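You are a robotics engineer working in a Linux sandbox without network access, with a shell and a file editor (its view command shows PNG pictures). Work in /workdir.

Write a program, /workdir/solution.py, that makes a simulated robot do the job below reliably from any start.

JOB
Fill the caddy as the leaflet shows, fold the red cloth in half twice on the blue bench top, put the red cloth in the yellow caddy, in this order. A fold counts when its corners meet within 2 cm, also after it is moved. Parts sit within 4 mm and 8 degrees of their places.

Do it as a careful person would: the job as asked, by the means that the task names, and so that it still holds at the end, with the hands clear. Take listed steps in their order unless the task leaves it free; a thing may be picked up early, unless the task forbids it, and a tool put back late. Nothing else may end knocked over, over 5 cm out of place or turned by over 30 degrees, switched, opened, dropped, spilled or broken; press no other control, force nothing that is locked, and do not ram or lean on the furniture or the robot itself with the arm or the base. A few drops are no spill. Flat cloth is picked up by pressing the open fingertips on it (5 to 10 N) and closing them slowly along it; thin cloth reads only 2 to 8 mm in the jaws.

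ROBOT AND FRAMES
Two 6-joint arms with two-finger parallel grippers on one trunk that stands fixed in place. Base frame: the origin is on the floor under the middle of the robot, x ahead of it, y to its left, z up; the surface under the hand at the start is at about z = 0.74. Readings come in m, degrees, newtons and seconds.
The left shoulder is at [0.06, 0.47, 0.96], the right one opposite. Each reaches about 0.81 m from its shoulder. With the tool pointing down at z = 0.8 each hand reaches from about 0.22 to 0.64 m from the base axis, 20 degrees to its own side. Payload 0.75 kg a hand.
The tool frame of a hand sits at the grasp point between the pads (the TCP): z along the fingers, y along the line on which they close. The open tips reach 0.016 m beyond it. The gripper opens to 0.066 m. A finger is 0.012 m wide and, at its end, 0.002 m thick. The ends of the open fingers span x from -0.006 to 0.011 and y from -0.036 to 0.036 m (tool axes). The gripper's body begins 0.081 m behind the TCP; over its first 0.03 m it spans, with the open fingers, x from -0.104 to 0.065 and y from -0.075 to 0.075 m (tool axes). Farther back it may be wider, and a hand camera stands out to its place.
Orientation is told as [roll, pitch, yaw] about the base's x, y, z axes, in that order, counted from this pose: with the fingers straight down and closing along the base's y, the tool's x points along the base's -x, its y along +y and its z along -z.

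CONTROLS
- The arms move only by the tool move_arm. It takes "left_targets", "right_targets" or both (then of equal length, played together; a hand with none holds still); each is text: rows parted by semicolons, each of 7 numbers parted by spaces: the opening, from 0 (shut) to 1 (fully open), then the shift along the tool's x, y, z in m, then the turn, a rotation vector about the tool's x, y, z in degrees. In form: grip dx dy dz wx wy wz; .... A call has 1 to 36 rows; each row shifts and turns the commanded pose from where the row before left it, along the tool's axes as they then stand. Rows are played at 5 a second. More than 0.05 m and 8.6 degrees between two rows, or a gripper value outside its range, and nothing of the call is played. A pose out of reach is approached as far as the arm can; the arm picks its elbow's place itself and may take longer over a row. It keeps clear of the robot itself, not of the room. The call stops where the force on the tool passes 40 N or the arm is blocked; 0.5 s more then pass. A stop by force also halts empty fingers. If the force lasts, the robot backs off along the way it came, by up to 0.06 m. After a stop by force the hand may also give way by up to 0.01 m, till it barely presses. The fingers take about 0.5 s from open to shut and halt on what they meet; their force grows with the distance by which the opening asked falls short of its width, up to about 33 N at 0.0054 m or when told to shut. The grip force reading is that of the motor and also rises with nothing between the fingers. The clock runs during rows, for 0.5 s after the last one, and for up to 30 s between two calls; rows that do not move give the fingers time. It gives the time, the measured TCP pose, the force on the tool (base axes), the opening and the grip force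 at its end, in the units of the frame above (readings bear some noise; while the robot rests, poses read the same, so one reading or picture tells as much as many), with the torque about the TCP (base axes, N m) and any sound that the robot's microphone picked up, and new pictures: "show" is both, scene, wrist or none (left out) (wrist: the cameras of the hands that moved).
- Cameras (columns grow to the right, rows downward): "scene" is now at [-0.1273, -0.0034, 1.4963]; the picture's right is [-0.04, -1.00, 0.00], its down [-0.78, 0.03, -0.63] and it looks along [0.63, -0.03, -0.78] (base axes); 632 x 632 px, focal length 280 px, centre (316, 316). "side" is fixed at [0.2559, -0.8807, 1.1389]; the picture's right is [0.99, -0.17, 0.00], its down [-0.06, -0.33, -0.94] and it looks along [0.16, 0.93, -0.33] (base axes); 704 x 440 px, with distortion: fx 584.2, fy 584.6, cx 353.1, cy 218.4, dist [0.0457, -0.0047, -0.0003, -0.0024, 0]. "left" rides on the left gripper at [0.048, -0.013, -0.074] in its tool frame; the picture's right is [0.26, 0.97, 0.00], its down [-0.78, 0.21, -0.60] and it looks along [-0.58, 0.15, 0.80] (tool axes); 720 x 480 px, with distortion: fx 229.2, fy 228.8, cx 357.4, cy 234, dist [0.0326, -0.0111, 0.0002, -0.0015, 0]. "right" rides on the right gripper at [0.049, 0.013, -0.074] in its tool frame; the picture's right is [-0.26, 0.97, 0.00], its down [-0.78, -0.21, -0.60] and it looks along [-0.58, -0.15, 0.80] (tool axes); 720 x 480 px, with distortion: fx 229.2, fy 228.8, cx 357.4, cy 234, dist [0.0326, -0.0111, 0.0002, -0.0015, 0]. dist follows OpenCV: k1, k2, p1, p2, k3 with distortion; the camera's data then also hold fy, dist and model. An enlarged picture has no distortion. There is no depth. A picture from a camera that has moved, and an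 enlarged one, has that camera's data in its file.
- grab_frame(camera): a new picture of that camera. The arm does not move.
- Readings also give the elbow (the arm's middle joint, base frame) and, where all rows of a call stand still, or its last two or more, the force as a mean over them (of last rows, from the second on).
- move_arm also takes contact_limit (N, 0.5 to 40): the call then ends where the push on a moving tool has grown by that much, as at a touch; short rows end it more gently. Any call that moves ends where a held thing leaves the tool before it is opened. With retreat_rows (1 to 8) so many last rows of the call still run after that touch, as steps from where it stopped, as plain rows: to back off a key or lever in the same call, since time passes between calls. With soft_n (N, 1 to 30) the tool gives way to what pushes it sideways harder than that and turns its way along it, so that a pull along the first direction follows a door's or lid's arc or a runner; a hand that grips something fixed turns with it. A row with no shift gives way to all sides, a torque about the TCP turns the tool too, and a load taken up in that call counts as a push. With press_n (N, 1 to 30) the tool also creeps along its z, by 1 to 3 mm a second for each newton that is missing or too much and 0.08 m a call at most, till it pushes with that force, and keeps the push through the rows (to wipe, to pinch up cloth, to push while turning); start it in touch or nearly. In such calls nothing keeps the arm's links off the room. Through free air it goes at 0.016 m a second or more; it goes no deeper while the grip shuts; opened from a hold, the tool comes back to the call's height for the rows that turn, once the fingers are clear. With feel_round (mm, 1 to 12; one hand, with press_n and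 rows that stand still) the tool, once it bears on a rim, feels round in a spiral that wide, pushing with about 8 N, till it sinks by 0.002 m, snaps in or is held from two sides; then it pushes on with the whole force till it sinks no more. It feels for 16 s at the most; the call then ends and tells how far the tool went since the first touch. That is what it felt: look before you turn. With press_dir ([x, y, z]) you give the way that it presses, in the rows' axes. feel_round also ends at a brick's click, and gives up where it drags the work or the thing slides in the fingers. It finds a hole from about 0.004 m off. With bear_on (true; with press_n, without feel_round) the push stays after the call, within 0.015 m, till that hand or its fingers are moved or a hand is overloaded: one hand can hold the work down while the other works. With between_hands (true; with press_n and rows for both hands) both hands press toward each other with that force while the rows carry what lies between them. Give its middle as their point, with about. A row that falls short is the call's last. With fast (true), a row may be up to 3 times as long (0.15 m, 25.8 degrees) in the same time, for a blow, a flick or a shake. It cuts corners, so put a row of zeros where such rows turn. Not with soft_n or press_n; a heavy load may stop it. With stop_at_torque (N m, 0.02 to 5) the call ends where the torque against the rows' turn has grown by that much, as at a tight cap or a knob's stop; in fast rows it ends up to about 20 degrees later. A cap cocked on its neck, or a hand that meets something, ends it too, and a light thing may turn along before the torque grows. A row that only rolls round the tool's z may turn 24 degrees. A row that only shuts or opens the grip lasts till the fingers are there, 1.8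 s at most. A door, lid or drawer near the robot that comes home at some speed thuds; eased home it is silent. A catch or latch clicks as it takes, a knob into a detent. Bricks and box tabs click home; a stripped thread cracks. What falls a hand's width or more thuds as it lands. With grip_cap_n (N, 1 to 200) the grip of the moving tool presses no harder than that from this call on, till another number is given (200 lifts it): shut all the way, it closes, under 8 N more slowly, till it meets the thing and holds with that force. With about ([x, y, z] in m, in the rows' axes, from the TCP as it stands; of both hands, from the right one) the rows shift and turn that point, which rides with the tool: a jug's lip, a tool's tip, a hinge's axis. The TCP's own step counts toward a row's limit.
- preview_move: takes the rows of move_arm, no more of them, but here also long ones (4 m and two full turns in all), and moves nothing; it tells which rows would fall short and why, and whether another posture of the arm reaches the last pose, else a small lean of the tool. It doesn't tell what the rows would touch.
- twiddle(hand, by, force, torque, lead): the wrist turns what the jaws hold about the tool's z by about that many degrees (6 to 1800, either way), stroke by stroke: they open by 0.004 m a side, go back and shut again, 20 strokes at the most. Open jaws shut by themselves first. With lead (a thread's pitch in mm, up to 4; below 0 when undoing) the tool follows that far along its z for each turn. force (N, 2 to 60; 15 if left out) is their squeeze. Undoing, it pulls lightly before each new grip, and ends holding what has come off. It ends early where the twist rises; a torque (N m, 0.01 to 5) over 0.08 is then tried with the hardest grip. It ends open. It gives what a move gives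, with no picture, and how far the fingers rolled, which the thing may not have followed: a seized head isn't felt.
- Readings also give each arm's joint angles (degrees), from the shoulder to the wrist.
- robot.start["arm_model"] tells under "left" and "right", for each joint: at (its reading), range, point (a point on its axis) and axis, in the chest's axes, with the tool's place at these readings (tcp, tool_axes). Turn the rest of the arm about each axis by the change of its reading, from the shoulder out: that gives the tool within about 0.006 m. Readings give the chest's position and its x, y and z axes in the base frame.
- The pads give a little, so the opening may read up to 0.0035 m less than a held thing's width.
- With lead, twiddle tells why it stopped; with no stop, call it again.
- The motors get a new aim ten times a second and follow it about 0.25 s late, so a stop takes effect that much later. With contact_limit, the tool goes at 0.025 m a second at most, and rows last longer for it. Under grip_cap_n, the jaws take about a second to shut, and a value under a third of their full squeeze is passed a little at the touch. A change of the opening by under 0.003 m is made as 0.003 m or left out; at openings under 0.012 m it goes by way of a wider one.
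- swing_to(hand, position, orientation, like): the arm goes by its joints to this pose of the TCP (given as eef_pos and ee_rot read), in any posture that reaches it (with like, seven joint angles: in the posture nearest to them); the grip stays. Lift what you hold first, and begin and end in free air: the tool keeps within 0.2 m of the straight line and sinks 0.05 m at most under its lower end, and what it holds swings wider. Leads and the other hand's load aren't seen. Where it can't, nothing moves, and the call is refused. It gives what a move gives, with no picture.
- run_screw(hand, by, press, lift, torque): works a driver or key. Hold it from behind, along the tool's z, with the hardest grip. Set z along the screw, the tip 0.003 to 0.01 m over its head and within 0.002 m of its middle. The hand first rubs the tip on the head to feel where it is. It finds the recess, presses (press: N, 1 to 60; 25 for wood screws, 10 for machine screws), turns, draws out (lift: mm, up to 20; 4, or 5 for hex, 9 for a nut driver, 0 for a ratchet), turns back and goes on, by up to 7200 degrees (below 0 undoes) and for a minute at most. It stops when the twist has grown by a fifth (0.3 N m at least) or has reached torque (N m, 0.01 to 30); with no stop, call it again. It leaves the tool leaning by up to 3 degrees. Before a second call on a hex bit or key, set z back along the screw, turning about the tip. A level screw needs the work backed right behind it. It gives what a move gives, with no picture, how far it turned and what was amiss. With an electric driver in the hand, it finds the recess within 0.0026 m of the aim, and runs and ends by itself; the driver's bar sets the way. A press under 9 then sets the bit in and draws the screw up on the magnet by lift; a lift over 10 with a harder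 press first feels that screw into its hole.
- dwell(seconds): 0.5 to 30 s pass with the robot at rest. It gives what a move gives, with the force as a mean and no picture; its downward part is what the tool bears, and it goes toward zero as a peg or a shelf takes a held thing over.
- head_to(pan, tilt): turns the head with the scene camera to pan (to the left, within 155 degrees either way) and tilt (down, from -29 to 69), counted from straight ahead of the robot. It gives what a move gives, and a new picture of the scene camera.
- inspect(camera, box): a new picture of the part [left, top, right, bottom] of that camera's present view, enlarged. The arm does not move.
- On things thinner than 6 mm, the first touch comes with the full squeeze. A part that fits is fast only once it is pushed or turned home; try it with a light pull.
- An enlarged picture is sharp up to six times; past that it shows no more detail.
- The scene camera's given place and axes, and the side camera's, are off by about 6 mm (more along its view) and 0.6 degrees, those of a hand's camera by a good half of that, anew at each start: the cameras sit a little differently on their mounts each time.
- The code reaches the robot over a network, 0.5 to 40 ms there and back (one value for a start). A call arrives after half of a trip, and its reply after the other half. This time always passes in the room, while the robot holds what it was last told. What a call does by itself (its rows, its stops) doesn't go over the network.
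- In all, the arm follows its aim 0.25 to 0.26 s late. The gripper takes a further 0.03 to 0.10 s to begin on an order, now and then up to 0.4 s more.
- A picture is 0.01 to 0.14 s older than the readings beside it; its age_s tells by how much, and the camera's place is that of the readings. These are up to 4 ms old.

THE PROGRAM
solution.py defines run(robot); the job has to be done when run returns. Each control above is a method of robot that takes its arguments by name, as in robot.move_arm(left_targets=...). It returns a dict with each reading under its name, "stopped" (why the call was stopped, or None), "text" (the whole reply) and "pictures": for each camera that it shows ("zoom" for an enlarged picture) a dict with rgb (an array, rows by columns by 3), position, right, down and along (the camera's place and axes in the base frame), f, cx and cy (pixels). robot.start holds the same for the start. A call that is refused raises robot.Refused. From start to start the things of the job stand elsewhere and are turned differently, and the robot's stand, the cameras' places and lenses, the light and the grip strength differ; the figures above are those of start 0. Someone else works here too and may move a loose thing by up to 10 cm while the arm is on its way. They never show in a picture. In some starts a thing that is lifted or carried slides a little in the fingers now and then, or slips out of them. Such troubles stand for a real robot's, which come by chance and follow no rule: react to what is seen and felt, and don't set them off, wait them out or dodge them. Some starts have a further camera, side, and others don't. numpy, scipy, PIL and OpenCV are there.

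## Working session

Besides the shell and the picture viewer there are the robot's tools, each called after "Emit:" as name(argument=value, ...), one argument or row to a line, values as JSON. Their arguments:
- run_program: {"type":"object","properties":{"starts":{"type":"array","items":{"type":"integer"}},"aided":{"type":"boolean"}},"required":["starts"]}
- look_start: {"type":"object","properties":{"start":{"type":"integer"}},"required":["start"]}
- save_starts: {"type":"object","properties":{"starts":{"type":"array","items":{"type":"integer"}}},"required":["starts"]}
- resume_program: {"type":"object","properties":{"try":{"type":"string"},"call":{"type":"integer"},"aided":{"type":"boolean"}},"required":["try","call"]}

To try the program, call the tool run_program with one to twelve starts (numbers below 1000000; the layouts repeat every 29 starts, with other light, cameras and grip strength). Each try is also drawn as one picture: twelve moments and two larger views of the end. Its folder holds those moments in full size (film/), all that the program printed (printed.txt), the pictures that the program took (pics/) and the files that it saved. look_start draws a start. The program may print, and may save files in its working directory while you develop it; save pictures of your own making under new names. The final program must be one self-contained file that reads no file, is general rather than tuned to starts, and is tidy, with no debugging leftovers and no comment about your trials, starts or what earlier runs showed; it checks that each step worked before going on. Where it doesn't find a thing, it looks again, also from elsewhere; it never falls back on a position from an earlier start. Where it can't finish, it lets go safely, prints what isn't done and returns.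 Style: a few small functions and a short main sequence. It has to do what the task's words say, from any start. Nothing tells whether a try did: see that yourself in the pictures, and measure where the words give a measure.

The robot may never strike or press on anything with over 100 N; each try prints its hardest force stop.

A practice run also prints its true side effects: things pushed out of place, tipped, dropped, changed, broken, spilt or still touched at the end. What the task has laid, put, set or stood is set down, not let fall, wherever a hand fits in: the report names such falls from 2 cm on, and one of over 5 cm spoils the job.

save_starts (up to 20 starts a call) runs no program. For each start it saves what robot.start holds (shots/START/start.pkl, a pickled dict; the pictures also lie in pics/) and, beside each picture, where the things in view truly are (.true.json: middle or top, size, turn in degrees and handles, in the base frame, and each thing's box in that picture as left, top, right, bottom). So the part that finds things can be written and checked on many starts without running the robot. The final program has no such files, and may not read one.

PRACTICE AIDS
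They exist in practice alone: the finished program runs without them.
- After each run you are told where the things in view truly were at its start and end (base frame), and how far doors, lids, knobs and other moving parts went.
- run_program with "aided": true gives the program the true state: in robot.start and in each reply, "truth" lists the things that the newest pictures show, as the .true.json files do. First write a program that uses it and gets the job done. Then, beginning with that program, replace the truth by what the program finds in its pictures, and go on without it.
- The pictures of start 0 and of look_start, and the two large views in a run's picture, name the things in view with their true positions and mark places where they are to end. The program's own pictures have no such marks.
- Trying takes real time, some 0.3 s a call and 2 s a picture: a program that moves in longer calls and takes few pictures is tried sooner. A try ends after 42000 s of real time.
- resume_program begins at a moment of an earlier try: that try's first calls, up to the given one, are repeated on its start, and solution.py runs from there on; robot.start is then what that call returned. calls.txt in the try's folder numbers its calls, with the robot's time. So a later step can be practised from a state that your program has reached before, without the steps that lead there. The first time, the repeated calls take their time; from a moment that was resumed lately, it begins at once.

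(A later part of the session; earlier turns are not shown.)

Emit:
run_program(
  starts=[281,282,283,284,285,286,287,288,289,290,291,292],
  aided=true,
)

```text
start 281: the program ran to its end; ended at 557 s after 534 calls; force stops 1, the hardest at 40 N; side effects: none; picture: runs/144_start281/film.png
truly, at the start (base frame, m): red capped bottle middle [0.25, -0.37, 0.782], turned -162.0 degrees; green capped bottle middle [0.357, -0.086, 0.782], turned -113.0 degrees; blue capped bottle middle [0.317, -0.362, 0.782], turned -67.0 degrees; purple capped bottle middle [0.346, -0.226, 0.782], turned -123.0 degrees; small spirit bottle middle [0.342, -0.148, 0.785], turned -35.0 degrees; thermometer case middle [0.61, -0.069, 0.807], turned -84.0 degrees; black labelling marker middle [0.606, -0.021, 0.807], turned -84.0 degrees; red cloth middle [0.397, 0.171, 0.741], its own corners [[0.242, 0.369, 0.741], [0.245, -0.014, 0.742], [0.543, -0.021, 0.741], [0.541, 0.361, 0.741]], 100% lying open; blue bench top top [0.56, 0.055, 0.74], turned -90.0 degrees; yellow caddy top [0.567, -0.257, 0.745], turned 178.0 degrees; yellow caddy middle [0.539, -0.256, 0.757], turned 178.0 degrees; pen stand middle [0.608, -0.045, 0.755], turned -84.0 degrees
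truly, at the end (base frame, m): red capped bottle middle [0.444, -0.154, 0.787], turned -151.0 degrees; green capped bottle middle [0.441, -0.2, 0.787], turned -124.0 degrees; blue capped bottle middle [0.44, -0.248, 0.787], turned -53.0 degrees; purple capped bottle middle [0.437, -0.295, 0.787], turned -131.0 degrees; small spirit bottle middle [0.437, -0.331, 0.789], turned -64.0 degrees; thermometer case middle [0.439, -0.011, 0.748], turned -42.0 degrees; black labelling marker middle [0.416, -0.36, 0.807], turned -62.0 degrees; red cloth middle [0.397, 0.171, 0.741], its own corners [[0.242, 0.369, 0.741], [0.245, -0.014, 0.742], [0.543, -0.021, 0.741], [0.541, 0.361, 0.741]], 100% lying open; blue bench top top [0.56, 0.055, 0.74], turned -90.0 degrees; yellow caddy top [0.567, -0.257, 0.745], turned 178.0 degrees

start 282: the program ran to its end; ended at 642 s after 588 calls; force stops 0; side effects: none; picture: runs/144_start282/film.png
truly, at the start (base frame, m): red capped bottle middle [0.276, -0.443, 0.782], turned 178.0 degrees; green capped bottle middle [0.284, -0.244, 0.782], turned 101.0 degrees; blue capped bottle middle [0.327, -0.587, 0.782], turned 141.0 degrees; purple capped bottle middle [0.335, -0.172, 0.782], turned 89.0 degrees; small spirit bottle middle [0.439, -0.173, 0.785], turned -179.0 degrees; thermometer case middle [0.614, -0.236, 0.807], turned -87.0 degrees; black labelling marker middle [0.612, -0.188, 0.807], turned -87.0 degrees; red cloth middle [0.377, 0.079, 0.741], its own corners [[0.209, 0.266, 0.741], [0.237, -0.115, 0.742], [0.536, -0.102, 0.741], [0.508, 0.278, 0.741]], 100% lying open; blue bench top top [0.56, -0.045, 0.74], turned -90.0 degrees; yellow caddy top [0.447, -0.434, 0.745], turned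 91.0 degrees; yellow caddy middle [0.447, -0.406, 0.757], turned 91.0 degrees; pen stand middle [0.613, -0.212, 0.755], turned -87.0 degrees; leaflet middle [0.719, 0.143, 0.873], turned -103.0 degrees
truly, at the end (base frame, m): red capped bottle middle [0.552, -0.312, 0.787], turned -124.0 degrees; green capped bottle middle [0.505, -0.31, 0.787], turned 124.0 degrees; blue capped bottle middle [0.459, -0.311, 0.787], turned -120.0 degrees; purple capped bottle middle [0.412, -0.31, 0.787], turned 65.0 degrees; small spirit bottle middle [0.374, -0.309, 0.789], turned 171.0 degrees; thermometer case middle [0.344, -0.326, 0.807], turned -79.0 degrees; black labelling marker middle [0.345, -0.291, 0.808], turned -91.0 degrees; red cloth middle [0.459, -0.431, 0.751], its own corners [[0.382, -0.507, 0.751], [0.385, -0.51, 0.746], [0.371, -0.507, 0.747], [0.382, -0.509, 0.75]], 28% lying open; blue bench top top [0.56, -0.045, 0.74], turned -90.0 degrees; yellow caddy top [0.452, -0.438, 0.745], turned 89.0 degrees; yellow caddy middle [0.452, -0.41, 0.757], turned 89.0 degrees

start 283: the program ran to its end; ended at 792 s after 689 calls; force stops 0; side effects: none; picture: runs/144_start283/film.png
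truly, at the start (base frame, m): red capped bottle middle [0.297, -0.306, 0.782], turned -107.0 degrees; green capped bottle middle [0.274, -0.135, 0.782], turned -90.0 degrees; blue capped bottle middle [0.319, -0.209, 0.782], turned -173.0 degrees; purple capped bottle middle [0.34, -0.522, 0.782], turned 178.0 degrees; small spirit bottle middle [0.29, -0.4, 0.785], turned 161.0 degrees; thermometer case middle [0.663, -0.127, 0.807], turned -81.0 degrees; black labelling marker middle [0.655, -0.08, 0.807], turned -81.0 degrees; red cloth middle [0.388, 0.114, 0.741], its own corners [[0.209, 0.29, 0.741], [0.261, -0.089, 0.742], [0.558, -0.057, 0.741], [0.506, 0.321, 0.741]], 100% lying open; blue bench top top [0.56, 0.005, 0.74], turned -90.0 degrees; yellow caddy top [0.554, -0.321, 0.745], turned 172.0 degrees; yellow caddy middle [0.526, -0.317, 0.757], turned 172.0 degrees; pen stand middle [0.659, -0.104, 0.755], turned -81.0 degrees; leaflet middle [0.727, 0.201, 0.873], turned -99.0 degrees
truly, at the end (base frame, m): red capped bottle middle [0.463, -0.178, 0.787], turned -106.0 degrees; green capped bottle middle [0.45, -0.222, 0.787], turned -140.0 degrees; blue capped bottle middle [0.436, -0.268, 0.787], turned 163.0 degrees; purple capped bottle middle [0.421, -0.312, 0.787], turned -163.0 degrees; small spirit bottle middle [0.411, -0.348, 0.789], turned 135.0 degrees; thermometer case middle [0.419, -0.383, 0.807], turned -96.0 degrees; black labelling marker middle [0.386, -0.372, 0.807], turned -81.0 degrees; red cloth middle [0.55, -0.294, 0.755], its own corners [[0.606, -0.388, 0.753], [0.613, -0.383, 0.746], [0.605, -0.394, 0.747], [0.605, -0.383, 0.75]], 25% lying open; blue bench top top [0.56, 0.005, 0.74], turned -90.0 degrees;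 yellow caddy top [0.557, -0.309, 0.745], turned 164.0 degrees

start 284: the program ran to its end; ended at 733 s after 676 calls; force stops 0; side effects: none; picture: runs/144_start284/film.png
truly, at the start (base frame, m): red capped bottle middle [0.268, -0.536, 0.782], turned 158.0 degrees; green capped bottle middle [0.476, -0.12, 0.782], turned 154.0 degrees; blue capped bottle middle [0.276, -0.342, 0.782], turned -62.0 degrees; purple capped bottle middle [0.237, -0.421, 0.782], turned -87.0 degrees; small spirit bottle middle [0.385, -0.136, 0.785], turned 146.0 degrees; thermometer case middle [0.615, -0.082, 0.807], turned -71.0 degrees; black labelling marker middle [0.599, -0.037, 0.807], turned -71.0 degrees; red cloth middle [0.385, 0.134, 0.741], its own corners [[0.227, 0.329, 0.741], [0.236, -0.053, 0.742], [0.534, -0.055, 0.741], [0.526, 0.327, 0.741]], 100% lying open; blue bench top top [0.56, 0.005, 0.74], turned -90.0 degrees; yellow caddy top [0.453, -0.36, 0.745], turned 12.0 degrees; yellow caddy middle [0.48, -0.354, 0.757], turned 12.0 degrees; pen stand middle [0.607, -0.06, 0.755], turned -71.0 degrees
truly, at the end (base frame, m): red capped bottle middle [0.594, -0.428, 0.787], turned 175.0 degrees; green capped bottle middle [0.584, -0.382, 0.787], turned 127.0 degrees; blue capped bottle middle [0.575, -0.336, 0.787], turned -80.0 degrees; purple capped bottle middle [0.566, -0.29, 0.787], turned -78.0 degrees; small spirit bottle middle [0.558, -0.254, 0.789], turned 129.0 degrees; thermometer case middle [0.535, -0.229, 0.807], turned -67.0 degrees; black labelling marker middle [0.569, -0.222, 0.807], turned -178.0 degrees; red cloth middle [0.453, -0.349, 0.758], its own corners [[0.355, -0.294, 0.751], [0.357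, -0.302, 0.746], [0.357, -0.29, 0.747], [0.362, -0.296, 0.75]], 24% lying open; blue bench top top [0.56, 0.005, 0.74], turned -90.0 degrees; yellow caddy top [0.449, -0.358, 0.745], turned 12.0 degrees

start 285: the program ran to its end; ended at 840 s after 692 calls; force stops 0; side effects: none; picture: runs/144_start285/film.png
truly, at the start (base frame, m): red capped bottle middle [0.28, -0.271, 0.782], turned 38.0 degrees; green capped bottle middle [0.263, -0.107, 0.782], turned -157.0 degrees; blue capped bottle middle [0.361, -0.404, 0.782], turned 89.0 degrees; purple capped bottle middle [0.434, -0.023, 0.782], turned 118.0 degrees; small spirit bottle middle [0.528, -0.03, 0.785], turned 12.0 degrees; thermometer case middle [0.597, 0.017, 0.807], turned -102.0 degrees; black labelling marker middle [0.607, 0.064, 0.807], turned -102.0 degrees; red cloth middle [0.386, 0.219, 0.741], its own corners [[0.214, 0.403, 0.741], [0.25, 0.022, 0.742], [0.548, 0.041, 0.741], [0.513, 0.421, 0.741]], 100% lying open; blue bench top top [0.56, 0.105, 0.74], turned -90.0 degrees; yellow caddy top [0.51, -0.223, 0.745], turned 166.0 degrees; yellow caddy middle [0.483, -0.216, 0.757], turned 166.0 degrees
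truly, at the end (base frame, m): red capped bottle middle [0.418, -0.097, 0.787], turned 30.0 degrees; green capped bottle middle [0.406, -0.142, 0.787], turned -167.0 degrees; blue capped bottle middle [0.393, -0.187, 0.787], turned 122.0 degrees; purple capped bottle middle [0.379, -0.233, 0.787], turned 107.0 degrees; small spirit bottle middle [0.368, -0.269, 0.789], turned 3.0 degrees; thermometer case middle [0.377, -0.303, 0.807], turned -162.0 degrees; black labelling marker middle [0.343, -0.292, 0.807], turned -140.0 degrees; red cloth middle [0.511, -0.224, 0.751], its own corners [[0.561, -0.323, 0.75], [0.569, -0.313, 0.746], [0.564, -0.327, 0.746], [0.564, -0.321, 0.749]], 27% lying open; blue bench top top [0.56, 0.105, 0.74], turned -90.0 degrees; yellow caddy top [0.514, -0.228, 0.745], turned 164.0 degrees; blue cool pack middle [0.31, -0.905, 0.748], turned -6.0 degrees

start 286: the program ran to its end; ended at 791 s after 687 calls; force stops 0; side effects: none; picture: runs/144_start286/film.png
truly, at the start (base frame, m): red capped bottle middle [0.274, -0.332, 0.782], turned -130.0 degrees; green capped bottle middle [0.273, -0.052, 0.782], turned -88.0 degrees; blue capped bottle middle [0.34, -0.419, 0.782], turned 169.0 degrees; purple capped bottle middle [0.272, -0.188, 0.782], turned 21.0 degrees; small spirit bottle middle [0.237, -0.244, 0.785], turned 54.0 degrees; thermometer case middle [0.599, -0.02, 0.807], turned -84.0 degrees; black labelling marker middle [0.595, 0.027, 0.807], turned -84.0 degrees; red cloth middle [0.403, 0.221, 0.741], its own corners [[0.24, 0.412, 0.741], [0.259, 0.03, 0.742], [0.557, 0.036, 0.741], [0.539, 0.417, 0.741]], 100% lying open; blue bench top top [0.56, 0.105, 0.74], turned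 -90.0 degrees; yellow caddy top [0.455, -0.172, 0.745], turned -90.0 degrees; yellow caddy middle [0.455, -0.2, 0.757], turned -90.0 degrees; pen stand middle [0.597, 0.004, 0.755], turned -84.0 degrees
truly, at the end (base frame, m): red capped bottle middle [0.376, -0.313, 0.787], turned -124.0 degrees; green capped bottle middle [0.422, -0.309, 0.787], turned -113.0 degrees; blue capped bottle middle [0.469, -0.306, 0.787], turned -176.0 degrees; purple capped bottle middle [0.516, -0.302, 0.787], turned -6.0 degrees; small spirit bottle middle [0.553, -0.298, 0.789], turned 78.0 degrees; thermometer case middle [0.582, -0.277, 0.807], turned -73.0 degrees; black labelling marker middle [0.584, -0.312, 0.808], turned -115.0 degrees; red cloth middle [0.464, -0.177, 0.75], its own corners [[0.537, -0.095, 0.751], [0.536, -0.092, 0.746], [0.546, -0.093, 0.747], [0.533, -0.098, 0.749]], 28% lying open; blue bench top top [0.56, 0.105, 0.74], turned -90.0 degrees; yellow caddy top [0.463, -0.177, 0.745], turned -85.0 degrees; blue cool pack middle [0.31, -0.905, 0.748], turned -6.0 degrees

start 287: the program ran to its end; ended at 795 s after 640 calls; force stops 0; side effects: none; picture: runs/144_start287/film.png
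truly, at the start (base frame, m): red capped bottle middle [0.277, -0.309, 0.782], turned 68.0 degrees; green capped bottle middle [0.304, -0.063, 0.782], turned 6.0 degrees; blue capped bottle middle [0.363, -0.399, 0.782], turned 19.0 degrees; purple capped bottle middle [0.257, -0.128, 0.782], turned -161.0 degrees; small spirit bottle middle [0.481, -0.031, 0.785], turned 89.0 degrees; thermometer case middle [0.607, -0.024, 0.807], turned -87.0 degrees; black labelling marker middle [0.605, 0.024, 0.807], turned -87.0 degrees; red cloth middle [0.414, 0.266, 0.741], its own corners [[0.259, 0.464, 0.741], [0.261, 0.082, 0.742], [0.56, 0.074, 0.741], [0.558, 0.456, 0.741]], 100% lying open; blue bench top top [0.56, 0.105, 0.74], turned -90.0 degrees; yellow caddy top [0.445, -0.22, 0.745], turned 0.0 degrees; yellow caddy middle [0.473, -0.22, 0.757], turned 0.0 degrees; pen stand middle [0.606, 0.0, 0.755], turned -87.0 degrees; leaflet middle [0.75, 0.1, 0.873], turned -89.0 degrees
truly, at the end (base frame, m): red capped bottle middle [0.572, -0.312, 0.787], turned 48.0 degrees; green capped bottle middle [0.572, -0.265, 0.787], turned -33.0 degrees; blue capped bottle middle [0.571, -0.218, 0.787], turned 32.0 degrees; purple capped bottle middle [0.571, -0.172, 0.787], turned 179.0 degrees; small spirit bottle middle [0.571, -0.135, 0.789], turned 74.0 degrees; thermometer case middle [0.553, -0.105, 0.807], turned -84.0 degrees; black labelling marker middle [0.587, -0.106, 0.807], turned -123.0 degrees; red cloth middle [0.446, -0.217, 0.751], its own corners [[0.363, -0.145, 0.752], [0.367, -0.148, 0.746], [0.365, -0.136, 0.747], [0.361, -0.143, 0.75]], 28% lying open; blue bench top top [0.56, 0.105, 0.74], turned -90.0 degrees; yellow caddy top [0.443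, -0.215, 0.745], turned 1.0 degrees; blue cool pack middle [0.31, -0.905, 0.748], turned -6.0 degrees

start 288: the program ran to its end; ended at 953 s after 809 calls; force stops 0; side effects: none; picture: runs/144_start288/film.png
truly, at the start (base frame, m): red capped bottle middle [0.286, -0.228, 0.782], turned -8.0 degrees; green capped bottle middle [0.275, -0.078, 0.782], turned -94.0 degrees; blue capped bottle middle [0.281, -0.354, 0.782], turned 61.0 degrees; purple capped bottle middle [0.536, -0.022, 0.782], turned -164.0 degrees; small spirit bottle middle [0.361, -0.014, 0.785], turned -85.0 degrees; thermometer case middle [0.612, 0.018, 0.807], turned -93.0 degrees; black labelling marker middle [0.615, 0.066, 0.807], turned -93.0 degrees; red cloth middle [0.413, 0.227, 0.741], its own corners [[0.25, 0.419, 0.741], [0.268, 0.037, 0.742], [0.566, 0.041, 0.741], [0.549, 0.423, 0.741]], 100% lying open; blue bench top top [0.56, 0.105, 0.74], turned -90.0 degrees; yellow caddy top [0.515, -0.244, 0.745], turned 166.0 degrees; yellow caddy middle [0.488, -0.237, 0.757], turned 166.0 degrees; pen stand middle [0.613, 0.042, 0.755], turned -93.0 degrees
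truly, at the end (base frame, m): red capped bottle middle [0.438, -0.088, 0.787], turned -27.0 degrees; green capped bottle middle [0.421, -0.132, 0.787], turned -101.0 degrees; blue capped bottle middle [0.404, -0.176, 0.787], turned 80.0 degrees; purple capped bottle middle [0.385, -0.219, 0.787], turned 178.0 degrees; small spirit bottle middle [0.371, -0.253, 0.789], turned -114.0 degrees; thermometer case middle [0.377, -0.288, 0.807], turned -156.0 degrees; black labelling marker middle [0.344, -0.275, 0.807], turned -146.0 degrees; red cloth middle [0.522, -0.239, 0.754], its own corners [[0.569, -0.335, 0.751], [0.576, -0.332, 0.746], [0.57, -0.341, 0.747], [0.567, -0.329, 0.749]], 25% lying open; blue bench top top [0.56, 0.105, 0.74], turned -90.0 degrees; yellow caddy top [0.52, -0.229, 0.745], turned 158.0 degrees; blue cool pack middle [0.31, -0.905, 0.748], turned -6.0 degrees

start 289: the program ran to its end; ended at 982 s after 833 calls; force stops 0; side effects: none; picture: runs/144_start289/film.png
truly, at the start (base frame, m): red capped bottle middle [0.336, -0.406, 0.782], turned -97.0 degrees; green capped bottle middle [0.446, -0.541, 0.782], turned -136.0 degrees; blue capped bottle middle [0.352, -0.308, 0.782], turned -153.0 degrees; purple capped bottle middle [0.453, -0.121, 0.782], turned -34.0 degrees; small spirit bottle middle [0.337, -0.247, 0.785], turned 89.0 degrees; thermometer case middle [0.589, -0.17, 0.807], turned -99.0 degrees; black labelling marker middle [0.596, -0.122, 0.807], turned -99.0 degrees; red cloth middle [0.419, 0.154, 0.741], its own corners [[0.247, 0.337, 0.741], [0.284, -0.044, 0.742], [0.582, -0.024, 0.741], [0.545, 0.356, 0.741]], 100% lying open; blue bench top top [0.56, 0.005, 0.74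], turned -90.0 degrees; yellow caddy top [0.593, -0.339, 0.745], turned -178.0 degrees; pen stand middle [0.593, -0.146, 0.755], turned -99.0 degrees; yellow caddy middle [0.565, -0.34, 0.757], turned -178.0 degrees; leaflet middle [0.758, 0.078, 0.873], turned -88.0 degrees
truly, at the end (base frame, m): red capped bottle middle [0.459, -0.289, 0.787], turned -62.0 degrees; green capped bottle middle [0.472, -0.333, 0.787], turned -79.0 degrees; blue capped bottle middle [0.485, -0.38, 0.787], turned -150.0 degrees; purple capped bottle middle [0.498, -0.424, 0.787], turned -69.0 degrees; small spirit bottle middle [0.507, -0.46, 0.789], turned 26.0 degrees; thermometer case middle [0.533, -0.484, 0.807], turned -132.0 degrees; black labelling marker middle [0.499, -0.494, 0.807], turned -108.0 degrees; red cloth middle [0.608, -0.354, 0.752], its own corners [[0.685, -0.406, 0.754], [0.703, -0.401, 0.746], [0.706, -0.418, 0.746], [0.709, -0.404, 0.75]], 29% lying open; blue bench top top [0.56, 0.005, 0.74], turned -90.0 degrees; yellow caddy top [0.609, -0.349, 0.745], turned -164.0 degrees

start 290: the program ran to its end; ended at 720 s after 643 calls; force stops 0; side effects: none; picture: runs/144_start290/film.png
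truly, at the start (base frame, m): red capped bottle middle [0.466, -0.406, 0.782], turned 95.0 degrees; green capped bottle middle [0.276, -0.023, 0.782], turned 20.0 degrees; blue capped bottle middle [0.278, -0.134, 0.782], turned -75.0 degrees; purple capped bottle middle [0.255, -0.233, 0.782], turned -173.0 degrees; small spirit bottle middle [0.432, -0.023, 0.785], turned -126.0 degrees; thermometer case middle [0.602, 0.0, 0.807], turned -98.0 degrees; black labelling marker middle [0.609, 0.048, 0.807], turned -98.0 degrees; red cloth middle [0.384, 0.258, 0.741], its own corners [[0.206, 0.435, 0.741], [0.256, 0.056, 0.742], [0.553, 0.086, 0.741], [0.503, 0.464, 0.741]], 100% lying open; blue bench top top [0.56, 0.105, 0.74], turned -90.0 degrees; yellow caddy top [0.455, -0.172, 0.745], turned -90.0 degrees; yellow caddy middle [0.455, -0.2, 0.757], turned -90.0 degrees; pen stand middle [0.606, 0.024, 0.755], turned -98.0 degrees
truly, at the end (base frame, m): red capped bottle middle [0.365, -0.301, 0.787], turned 112.0 degrees; green capped bottle middle [0.412, -0.298, 0.787], turned -16.0 degrees; blue capped bottle middle [0.458, -0.297, 0.787], turned -106.0 degrees; purple capped bottle middle [0.506, -0.295, 0.787], turned 162.0 degrees; small spirit bottle middle [0.542, -0.293, 0.789], turned -97.0 degrees; thermometer case middle [0.572, -0.274, 0.807], turned -109.0 degrees; black labelling marker middle [0.559, -0.29, 0.825], turned -100.0 degrees; red cloth middle [0.461, -0.166, 0.758], its own corners [[0.536, -0.083, 0.751], [0.534, -0.085, 0.746], [0.542, -0.084, 0.747], [0.532, -0.087, 0.75]], 24% lying open; blue bench top top [0.56, 0.105, 0.74], turned -90.0 degrees; yellow caddy top [0.458, -0.168, 0.745], turned -88.0 degrees; blue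 cool pack middle [0.31, -0.905, 0.748], turned -6.0 degrees

start 291: the program ran to its end; ended at 809 s after 692 calls; force stops 0; side effects: none; picture: runs/144_start291/film.png
truly, at the start (base frame, m): red capped bottle middle [0.308, -0.314, 0.782], turned -110.0 degrees; green capped bottle middle [0.263, -0.097, 0.782], turned -115.0 degrees; blue capped bottle middle [0.271, -0.213, 0.782], turned -103.0 degrees; purple capped bottle middle [0.295, -0.425, 0.782], turned 11.0 degrees; small spirit bottle middle [0.258, -0.034, 0.785], turned 154.0 degrees; thermometer case middle [0.597, 0.004, 0.807], turned -104.0 degrees; black labelling marker middle [0.609, 0.05, 0.807], turned -104.0 degrees; red cloth middle [0.398, 0.266, 0.741], its own corners [[0.214, 0.437, 0.741], [0.277, 0.059, 0.742], [0.573, 0.1, 0.741], [0.51, 0.477, 0.741]], 100% lying open; blue bench top top [0.56, 0.105, 0.74], turned -90.0 degrees; yellow caddy top [0.537, -0.219, 0.745], turned -163.0 degrees; yellow caddy middle [0.51, -0.227, 0.757], turned -163.0 degrees; pen stand middle [0.603, 0.027, 0.755], turned -104.0 degrees
truly, at the end (base frame, m): red capped bottle middle [0.416, -0.128, 0.787], turned -141.0 degrees; green capped bottle middle [0.421, -0.175, 0.787], turned -133.0 degrees; blue capped bottle middle [0.425, -0.221, 0.787], turned -125.0 degrees; purple capped bottle middle [0.431, -0.268, 0.787], turned 17.0 degrees; small spirit bottle middle [0.435, -0.307, 0.789], turned 116.0 degrees; thermometer case middle [0.455, -0.335, 0.807], turned -174.0 degrees; black labelling marker middle [0.421, -0.338, 0.807], turned -162.0 degrees; red cloth middle [0.555, -0.222, 0.755], its own corners [[0.643, -0.289, 0.76], [0.646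, -0.272, 0.746], [0.646, -0.283, 0.748], [0.644, -0.281, 0.752]], 25% lying open; blue bench top top [0.56, 0.105, 0.74], turned -90.0 degrees; yellow caddy top [0.553, -0.213, 0.745], turned -174.0 degrees; blue cool pack middle [0.31, -0.905, 0.748], turned -6.0 degrees

start 292: the program ran to its end; ended at 733 s after 613 calls; force stops 0; side effects: none; picture: runs/144_start292/film.png
truly, at the start (base frame, m): red capped bottle middle [0.282, -0.304, 0.782], turned -56.0 degrees; green capped bottle middle [0.397, -0.052, 0.782], turned 5.0 degrees; blue capped bottle middle [0.316, -0.368, 0.782], turned 23.0 degrees; purple capped bottle middle [0.464, -0.014, 0.782], turned 4.0 degrees; small spirit bottle middle [0.246, -0.028, 0.785], turned -48.0 degrees; thermometer case middle [0.563, -0.085, 0.807], turned -83.0 degrees; black labelling marker middle [0.558, -0.037, 0.807], turned -83.0 degrees; red cloth middle [0.399, 0.239, 0.741], its own corners [[0.241, 0.434, 0.741], [0.25, 0.052, 0.742], [0.549, 0.05, 0.741], [0.539, 0.432, 0.741]], 100% lying open; blue bench top top [0.56, 0.105, 0.74], turned -90.0 degrees; yellow caddy top [0.516, -0.311, 0.745], turned 104.0 degrees; yellow caddy middle [0.509, -0.284, 0.757], turned 104.0 degrees; pen stand middle [0.561, -0.061, 0.755], turned -83.0 degrees; leaflet middle [0.725, 0.28, 0.873], turned -100.0 degrees
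truly, at the end (base frame, m): red capped bottle middle [0.597, -0.183, 0.787], turned -55.0 degrees; green capped bottle middle [0.55, -0.19, 0.787], turned 34.0 degrees; blue capped bottle middle [0.504, -0.196, 0.787], turned 79.0 degrees; purple capped bottle middle [0.457, -0.203, 0.787], turned -11.0 degrees; small spirit bottle middle [0.421, -0.209, 0.789], turned -71.0 degrees; thermometer case middle [0.393, -0.231, 0.807], turned -92.0 degrees; black labelling marker middle [0.388, -0.197, 0.808], turned -89.0 degrees; red cloth middle [0.515, -0.331, 0.754], its own corners [[0.45, -0.425, 0.752], [0.453, -0.415, 0.746], [0.444, -0.419, 0.748], [0.452, -0.419, 0.75]], 26% lying open; blue bench top top [0.56, 0.105, 0.74], turned -90.0 degrees; yellow caddy top [0.518, -0.324, 0.745], turned 99.0 degrees; blue cool pack middle [0.31, -0.905, 0.748], turned -6.0 degrees
```

```bash
cd /workdir && python3 sm.py 144 | sed -E 's/\{[^}]*\}//g' | cut -c1-330; grep -v '^  low' runs/144_start281/log.txt | grep -n -A45 'loc thermo' | head -90 | cut -c1-220
```

```text
281 L20  <ped in row 7 (right hand): the force on the to> ~th7 <rm can pick up the fallen thermometer> <rm can pick up the fallen thermometer> <rm can pick up the fallen thermometer> <rm can pick up the fallen thermometer> ~ma1 <rm can pick up the fallen thermometer> <rm can pick up the fallen thermometer> <rm can pick up the fa
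282 L21  <ped in row 5 (right hand): the held thing left> FILL@326  Q1/6 f1:12/10 d[1,2] f2:11 1h turn:11 hang:12 laid:12 in:10 bay:10 1h bay:14 The job is done.
283 L22 %bl+ ~th2 %th- ~ma1 FILL@394   Q-10/-4 f1:12/15 d[2,0] f2:14 2h turn:14 hang:14 laid:16 in:14 bay:14 2h bay:14 The job is done.
284 L23 %pu+ ~th1 ~ma0 FILL@360 Q-5/-6 f1:12/10 d[-2,0] f2:11 1h turn:11 hang:11 laid:12 in:11 bay:11 1h bay:12 The job is done.
285 L24 ~th0 %th- %th+ ~ma1 FILL@415 Q-6/7 f1:14/14 d[-2,-4] f2:16 3h turn:17 hang:17 laid:17 in:14 bay:14 3h bay:15 The job is done.
286 L25 ~th2 ~ma1 FILL@397  Q2/-3 f1:12/9 d[-1,5] f2:13 2h turn:12 hang:11 laid:12 in:18 bay:18 3h bay:14 The job is done.
287 L26 %pu+ %bl- %bl+ %sp+ ~th1 %th+ ~ma1 %ma+ FILL@459 Q-2/2 f1:12/13 d[5,0] f2:13 1h turn:13 hang:14 laid:14 in:10 bay:10 1h bay:12 The job is done.
288 L27 %sp+ ~th0 %th- %th- %th- ~ma1 FILL@451 Q-3/-35  Q-7/-2 f1:13/10 d[-4,4] f2:14 3h turn:16 hang:11 laid:10 in:11 bay:11 2h bay:13 The job is done.
289 L28 %sp+ %th- %th- %ma+ FILL@448  Q4/6 f1:18/13 d[6,5] f2:21 2h <fingers missed the caddy's wall> 4h turn:21 hang:30 laid:32 in:26 bay:26 5h bay:25 The job is done.
290 L0 ~th0 ~ma0 %ma+ FILL@394  Q13/8 f1:11/8 d[1,6] f2:13 1h turn:12 hang:11 laid:10 in:12 bay:12 1h bay:11 The job is done.
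291 L1 %pu+ ~th2 ~ma2 FILL@373 Q10/5 f1:13/13 d[-2,-1] f2:16 3h turn:15 hang:16 laid:17 in:19 bay:19 2h bay:22 The job is done.
292 L2 %re+ %sp- %sp- %sp- FILL@413   Q-10/-4 f1:13/12 d[5,1] f2:13 1h turn:10 hang:16 laid:13 in:13 bay:13 1h bay:12 The job is done.
103:loc thermometer [ 0.621 -0.067  0.741] (array([ 4.1,  0.1, -3.2]), 174, 0)
104-plan right [ 0.4  -0.06  0.74] [34. 40. 50.] 
105-take thermometer right 0.72 [-5.5  0.4  5.   0.   0.1  0. ]
106-shut r t 234.6 [ 0.617 -0.062  0.862] [ 0.9  3.4  0.6  0.5 -0.2 -0.2] F [-4.1, -3.0, 1.2] gap 0.0147 23.2
107-held 2 0.48 0.65 [ 0.3  3.6  3.1  1.  -0.8  0. ] [ 11.5   8.9 -13.3   3.5  -6.5  -0. ] foot [64.9  0.  91.7] cap [ 2.3  0.  -3.7]
108-held 5 0.62 0.5 [ 0.9  2.9  0.2  1.5 -0.5 -0. ] [14.1  6.4  1.1  3.2 -7.1  0. ] foot [ 62.   -1.5 113. ] cap [12.2  0.1 10.4]
109-eased r t 252.2 [ 0.408 -0.052  0.873] [ 1.   0.6  0.3  0.2 -0.2  0. ] F [1.6, 1.2, 0.5] gap 0.0147 22.4
110-stood thermometer (array([-0.5, -0.6, -0.5]), 164, 7)
111-opened r t 253.8 [ 0.408 -0.05   0.873] [ 0.1  1.2  0.1  0.4 -0.1 -0.1] F [3.8, 5.0, 2.6] gap 0.0426 0.0
112-over 178 0.7
113-cand thermometer 0.003 0.14 [0.399 0.025 0.744] [-0.001  0.001  1.   ]
114-cand thermometer 0.06 0.16 [0.407 0.023 0.741] [-0.055  0.02   0.998]
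115-cand thermometer 0.003 0.36 [ 0.399 -0.113  0.745] [-0.    -0.001  1.   ]
116-cand thermometer 0.06 0.39 [ 0.404 -0.113  0.744] [-0.048  0.001  0.999]
117-cand thermometer 0.003 0.03 [ 0.692 -0.723  0.74 ] [ 0.003 -0.002  1.   ]
118-cand thermometer 0.06 0.03 [ 0.689 -0.72   0.742] [0.014 0.037 0.999]
119-cand thermometer 0.003 0.04 [ 0.697 -0.771  0.739] [ 0.001 -0.002  1.   ]
120-cand thermometer 0.06 0.05 [ 0.698 -0.758  0.745] [-0.057 -0.053  0.997]
121-cand thermometer 0.003 0.37 [ 0.417 -0.044  0.739] [0.003 0.    1.   ]
122-cand thermometer 0.06 0.37 [ 0.417 -0.044  0.74 ] [ 0.005 -0.001  1.   ]
123-cand thermometer 0.003 0.12 [ 0.404 -0.161  0.741] [-0.001 -0.     1.   ]
124-cand thermometer 0.06 0.18 [ 0.415 -0.163  0.74 ] [-0.057  0.055  0.997]
125-cand thermometer 0.003 0.12 [0.419 0.043 0.743] [0.001 0.002 1.   ]
126-cand thermometer 0.06 0.1 [0.422 0.037 0.742] [-0.022  0.051  0.998]
127-cand thermometer 0.003 0.11 [ 0.472 -0.083  0.743] [ 0.001 -0.003  1.   ]
128-cand thermometer 0.06 0.16 [ 0.479 -0.09   0.742] [-0.038  0.06   0.997]
129-cand thermometer 0.003 0.22 [0.606 0.268 0.744] [ 0. -0.  1.]
130-cand thermometer 0.06 0.2 [0.606 0.269 0.744] [-0.001 -0.005  1.   ]
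131-cand thermometer 0.1 0.88 [ 0.403 -0.056  0.746] [0.649 0.759 0.045]
132:loc thermometer [ 0.404 -0.056  0.749] (array([-0.8, -0.7,  0.7]), -178, 89)
133-no arm can pick up the fallen thermometer; trying again
134-over 172 0.5
135-cand thermometer 0.003 0.14 [0.393 0.026 0.739] [-0.001 -0.001  1.   ]
136-cand thermometer 0.06 0.15 [0.39  0.019 0.743] [-0.008  0.061  0.998]
137-cand thermometer 0.003 0.38 [ 0.399 -0.113  0.744] [ 0.003 -0.001  1.   ]
138-cand thermometer 0.06 0.4 [ 0.401 -0.112  0.744] [-0.022 -0.005  1.   ]
139-cand thermometer 0.003 0.22 [0.804 0.356 0.744] [-0.001  0.001  1.   ]
140-cand thermometer 0.06 0.21 [0.811 0.361 0.742] [-0.039 -0.031  0.999]
141-cand thermometer 0.003 0.07 [ 0.655 -0.875  0.742] [0.001 0.002 1.   ]
142-cand thermometer 0.06 0.08 [ 0.664 -0.866  0.744] [-0.04  -0.055  0.998]
143-cand thermometer 0.003 0.35 [ 0.417 -0.045  0.74 ] [0.003 0.002 1.   ]
144-cand thermometer 0.06 0.46 [ 0.418 -0.044  0.742] [-0.037  0.011  0.999]
145-cand thermometer 0.003 0.11 [0.42  0.044 0.74 ] [ 0.    -0.002  1.   ]
146-cand thermometer 0.06 0.1 [0.424 0.039 0.745] [-0.045  0.047  0.998]
147-cand thermometer 0.003 0.14 [ 0.42  -0.086  0.742] [0.001 0.001 1.   ]
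148-cand thermometer 0.06 0.17 [ 0.41  -0.084  0.741] [0.053 0.031 0.998]
149-cand thermometer 0.003 0.12 [ 0.475 -0.081  0.744] [ 0.002 -0.002  1.   ]
150-cand thermometer 0.06 0.15 [ 0.474 -0.086  0.741] [0.014 0.059 0.998]
151-cand thermometer 0.003 0.16 [0.592 0.265 0.74 ] [0.003 0.001 1.   ]
152-cand thermometer 0.06 0.16 [0.591 0.261 0.742] [-0.008  0.027  1.   ]
153-cand thermometer 0.1 0.88 [ 0.404 -0.056  0.744] [0.647 0.761 0.053]
154:loc thermometer [ 0.405 -0.056  0.749] (array([-0.5, -0.8,  0.7]), -178, 89)
155-no arm can pick up the fallen thermometer; trying again
156-over 171 0.6
157-cand thermometer 0.003 0.15 [0.392 0.026 0.74 ] [0.003 0.    1.   ]
158-cand thermometer 0.06 0.16 [0.395 0.019 0.743] [-0.057  0.066  0.996]
159-cand thermometer 0.003 0.36 [ 0.399 -0.113  0.745] [-0.    -0.001  1.   ]
160-cand thermometer 0.06 0.38 [ 0.402 -0.113  0.742] [-0.06   0.007  0.998]
161-cand thermometer 0.003 0.07 [ 0.737 -0.668  0.745] [-0.    -0.001  1.   ]
162-cand thermometer 0.06 0.08 [ 0.743 -0.666  0.745] [-0.053 -0.027  0.998]
163-cand thermometer 0.003 0.03 [ 0.711 -0.765  0.743] [-0.001 -0.002  1.   ]
164-cand thermometer 0.06 0.05 [ 0.709 -0.763  0.741] [ 0.02  -0.056  0.998]
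165-cand thermometer 0.003 0.42 [ 0.418 -0.044  0.739] [-0.002 -0.002  1.   ]
166-cand thermometer 0.06 0.42 [ 0.413 -0.05   0.742] [0.029 0.036 0.999]
167-cand thermometer 0.003 0.11 [0.421 0.043 0.739] [-0.     0.002  1.   ]
168-cand thermometer 0.06 0.11 [0.423 0.038 0.742] [-0.024  0.041  0.999]
169-cand thermometer 0.003 0.16 [ 0.417 -0.082  0.739] [-0.002 -0.001  1.   ]
170-cand thermometer 0.06 0.16 [ 0.421 -0.085  0.74 ] [-0.047  0.032  0.998]
171-cand thermometer 0.003 0.17 [0.592 0.264 0.742] [-0.001 -0.003  1.   ]
172-cand thermometer 0.06 0.16 [0.592 0.264 0.74 ] [0.01  0.012 1.   ]
173-cand thermometer 0.003 0.34 [ 0.413 -0.168  0.74 ] [-0.002  0.001  1.   ]
174-cand thermometer 0.06 0.34 [ 0.414 -0.168  0.744] [-0.036 -0.006  0.999]
175-cand thermometer 0.1 0.88 [ 0.403 -0.056  0.745] [0.649 0.759 0.048]
176:loc thermometer [ 0.405 -0.056  0.749] (array([-0.7, -0.7,  0.7]), -178, 89)
177-no arm can pick up the fallen thermometer; trying again
178-over 169 0.4
179-cand thermometer 0.003 0.18 [0.391 0.025 0.74 ] [0.003 0.    1.   ]
180-cand thermometer 0.06 0.17 [0.39  0.018 0.743] [-0.009  0.072  0.997]
181-cand thermometer 0.003 0.35 [ 0.399 -0.113  0.744] [ 0.003 -0.001  1.   ]
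182-cand thermometer 0.06 0.37 [ 0.401 -0.113  0.744] [-0.019 -0.003  1.   ]
183-cand thermometer 0.003 0.04 [ 0.706 -0.767  0.744] [ 0. -0.  1.]
184-cand thermometer 0.06 0.04 [ 0.704 -0.763  0.743] [ 0.034 -0.055  0.998]
185-cand thermometer 0.003 0.21 [0.807 0.357 0.743] [-0.002 -0.002  1.   ]
186-cand thermometer 0.06 0.21 [0.805 0.361 0.743] [ 0.002 -0.038  0.999]
187-cand thermometer 0.003 0.41 [ 0.417 -0.044  0.74 ] [-0.    -0.001  1.   ]
188-cand thermometer 0.06 0.42 [ 0.413 -0.048  0.74 ] [0.036 0.037 0.999]
189-cand thermometer 0.003 0.1 [0.418 0.044 0.744] [-0.003 -0.001  1.   ]
190-cand thermometer 0.06 0.12 [0.422 0.036 0.739] [-0.     0.06   0.998]
191-cand thermometer 0.003 0.16 [ 0.386 -0.074  0.742] [-0.003  0.001  1.   ]
192-cand thermometer 0.06 0.17 [ 0.38  -0.077  0.741] [0.052 0.026 0.998]
```

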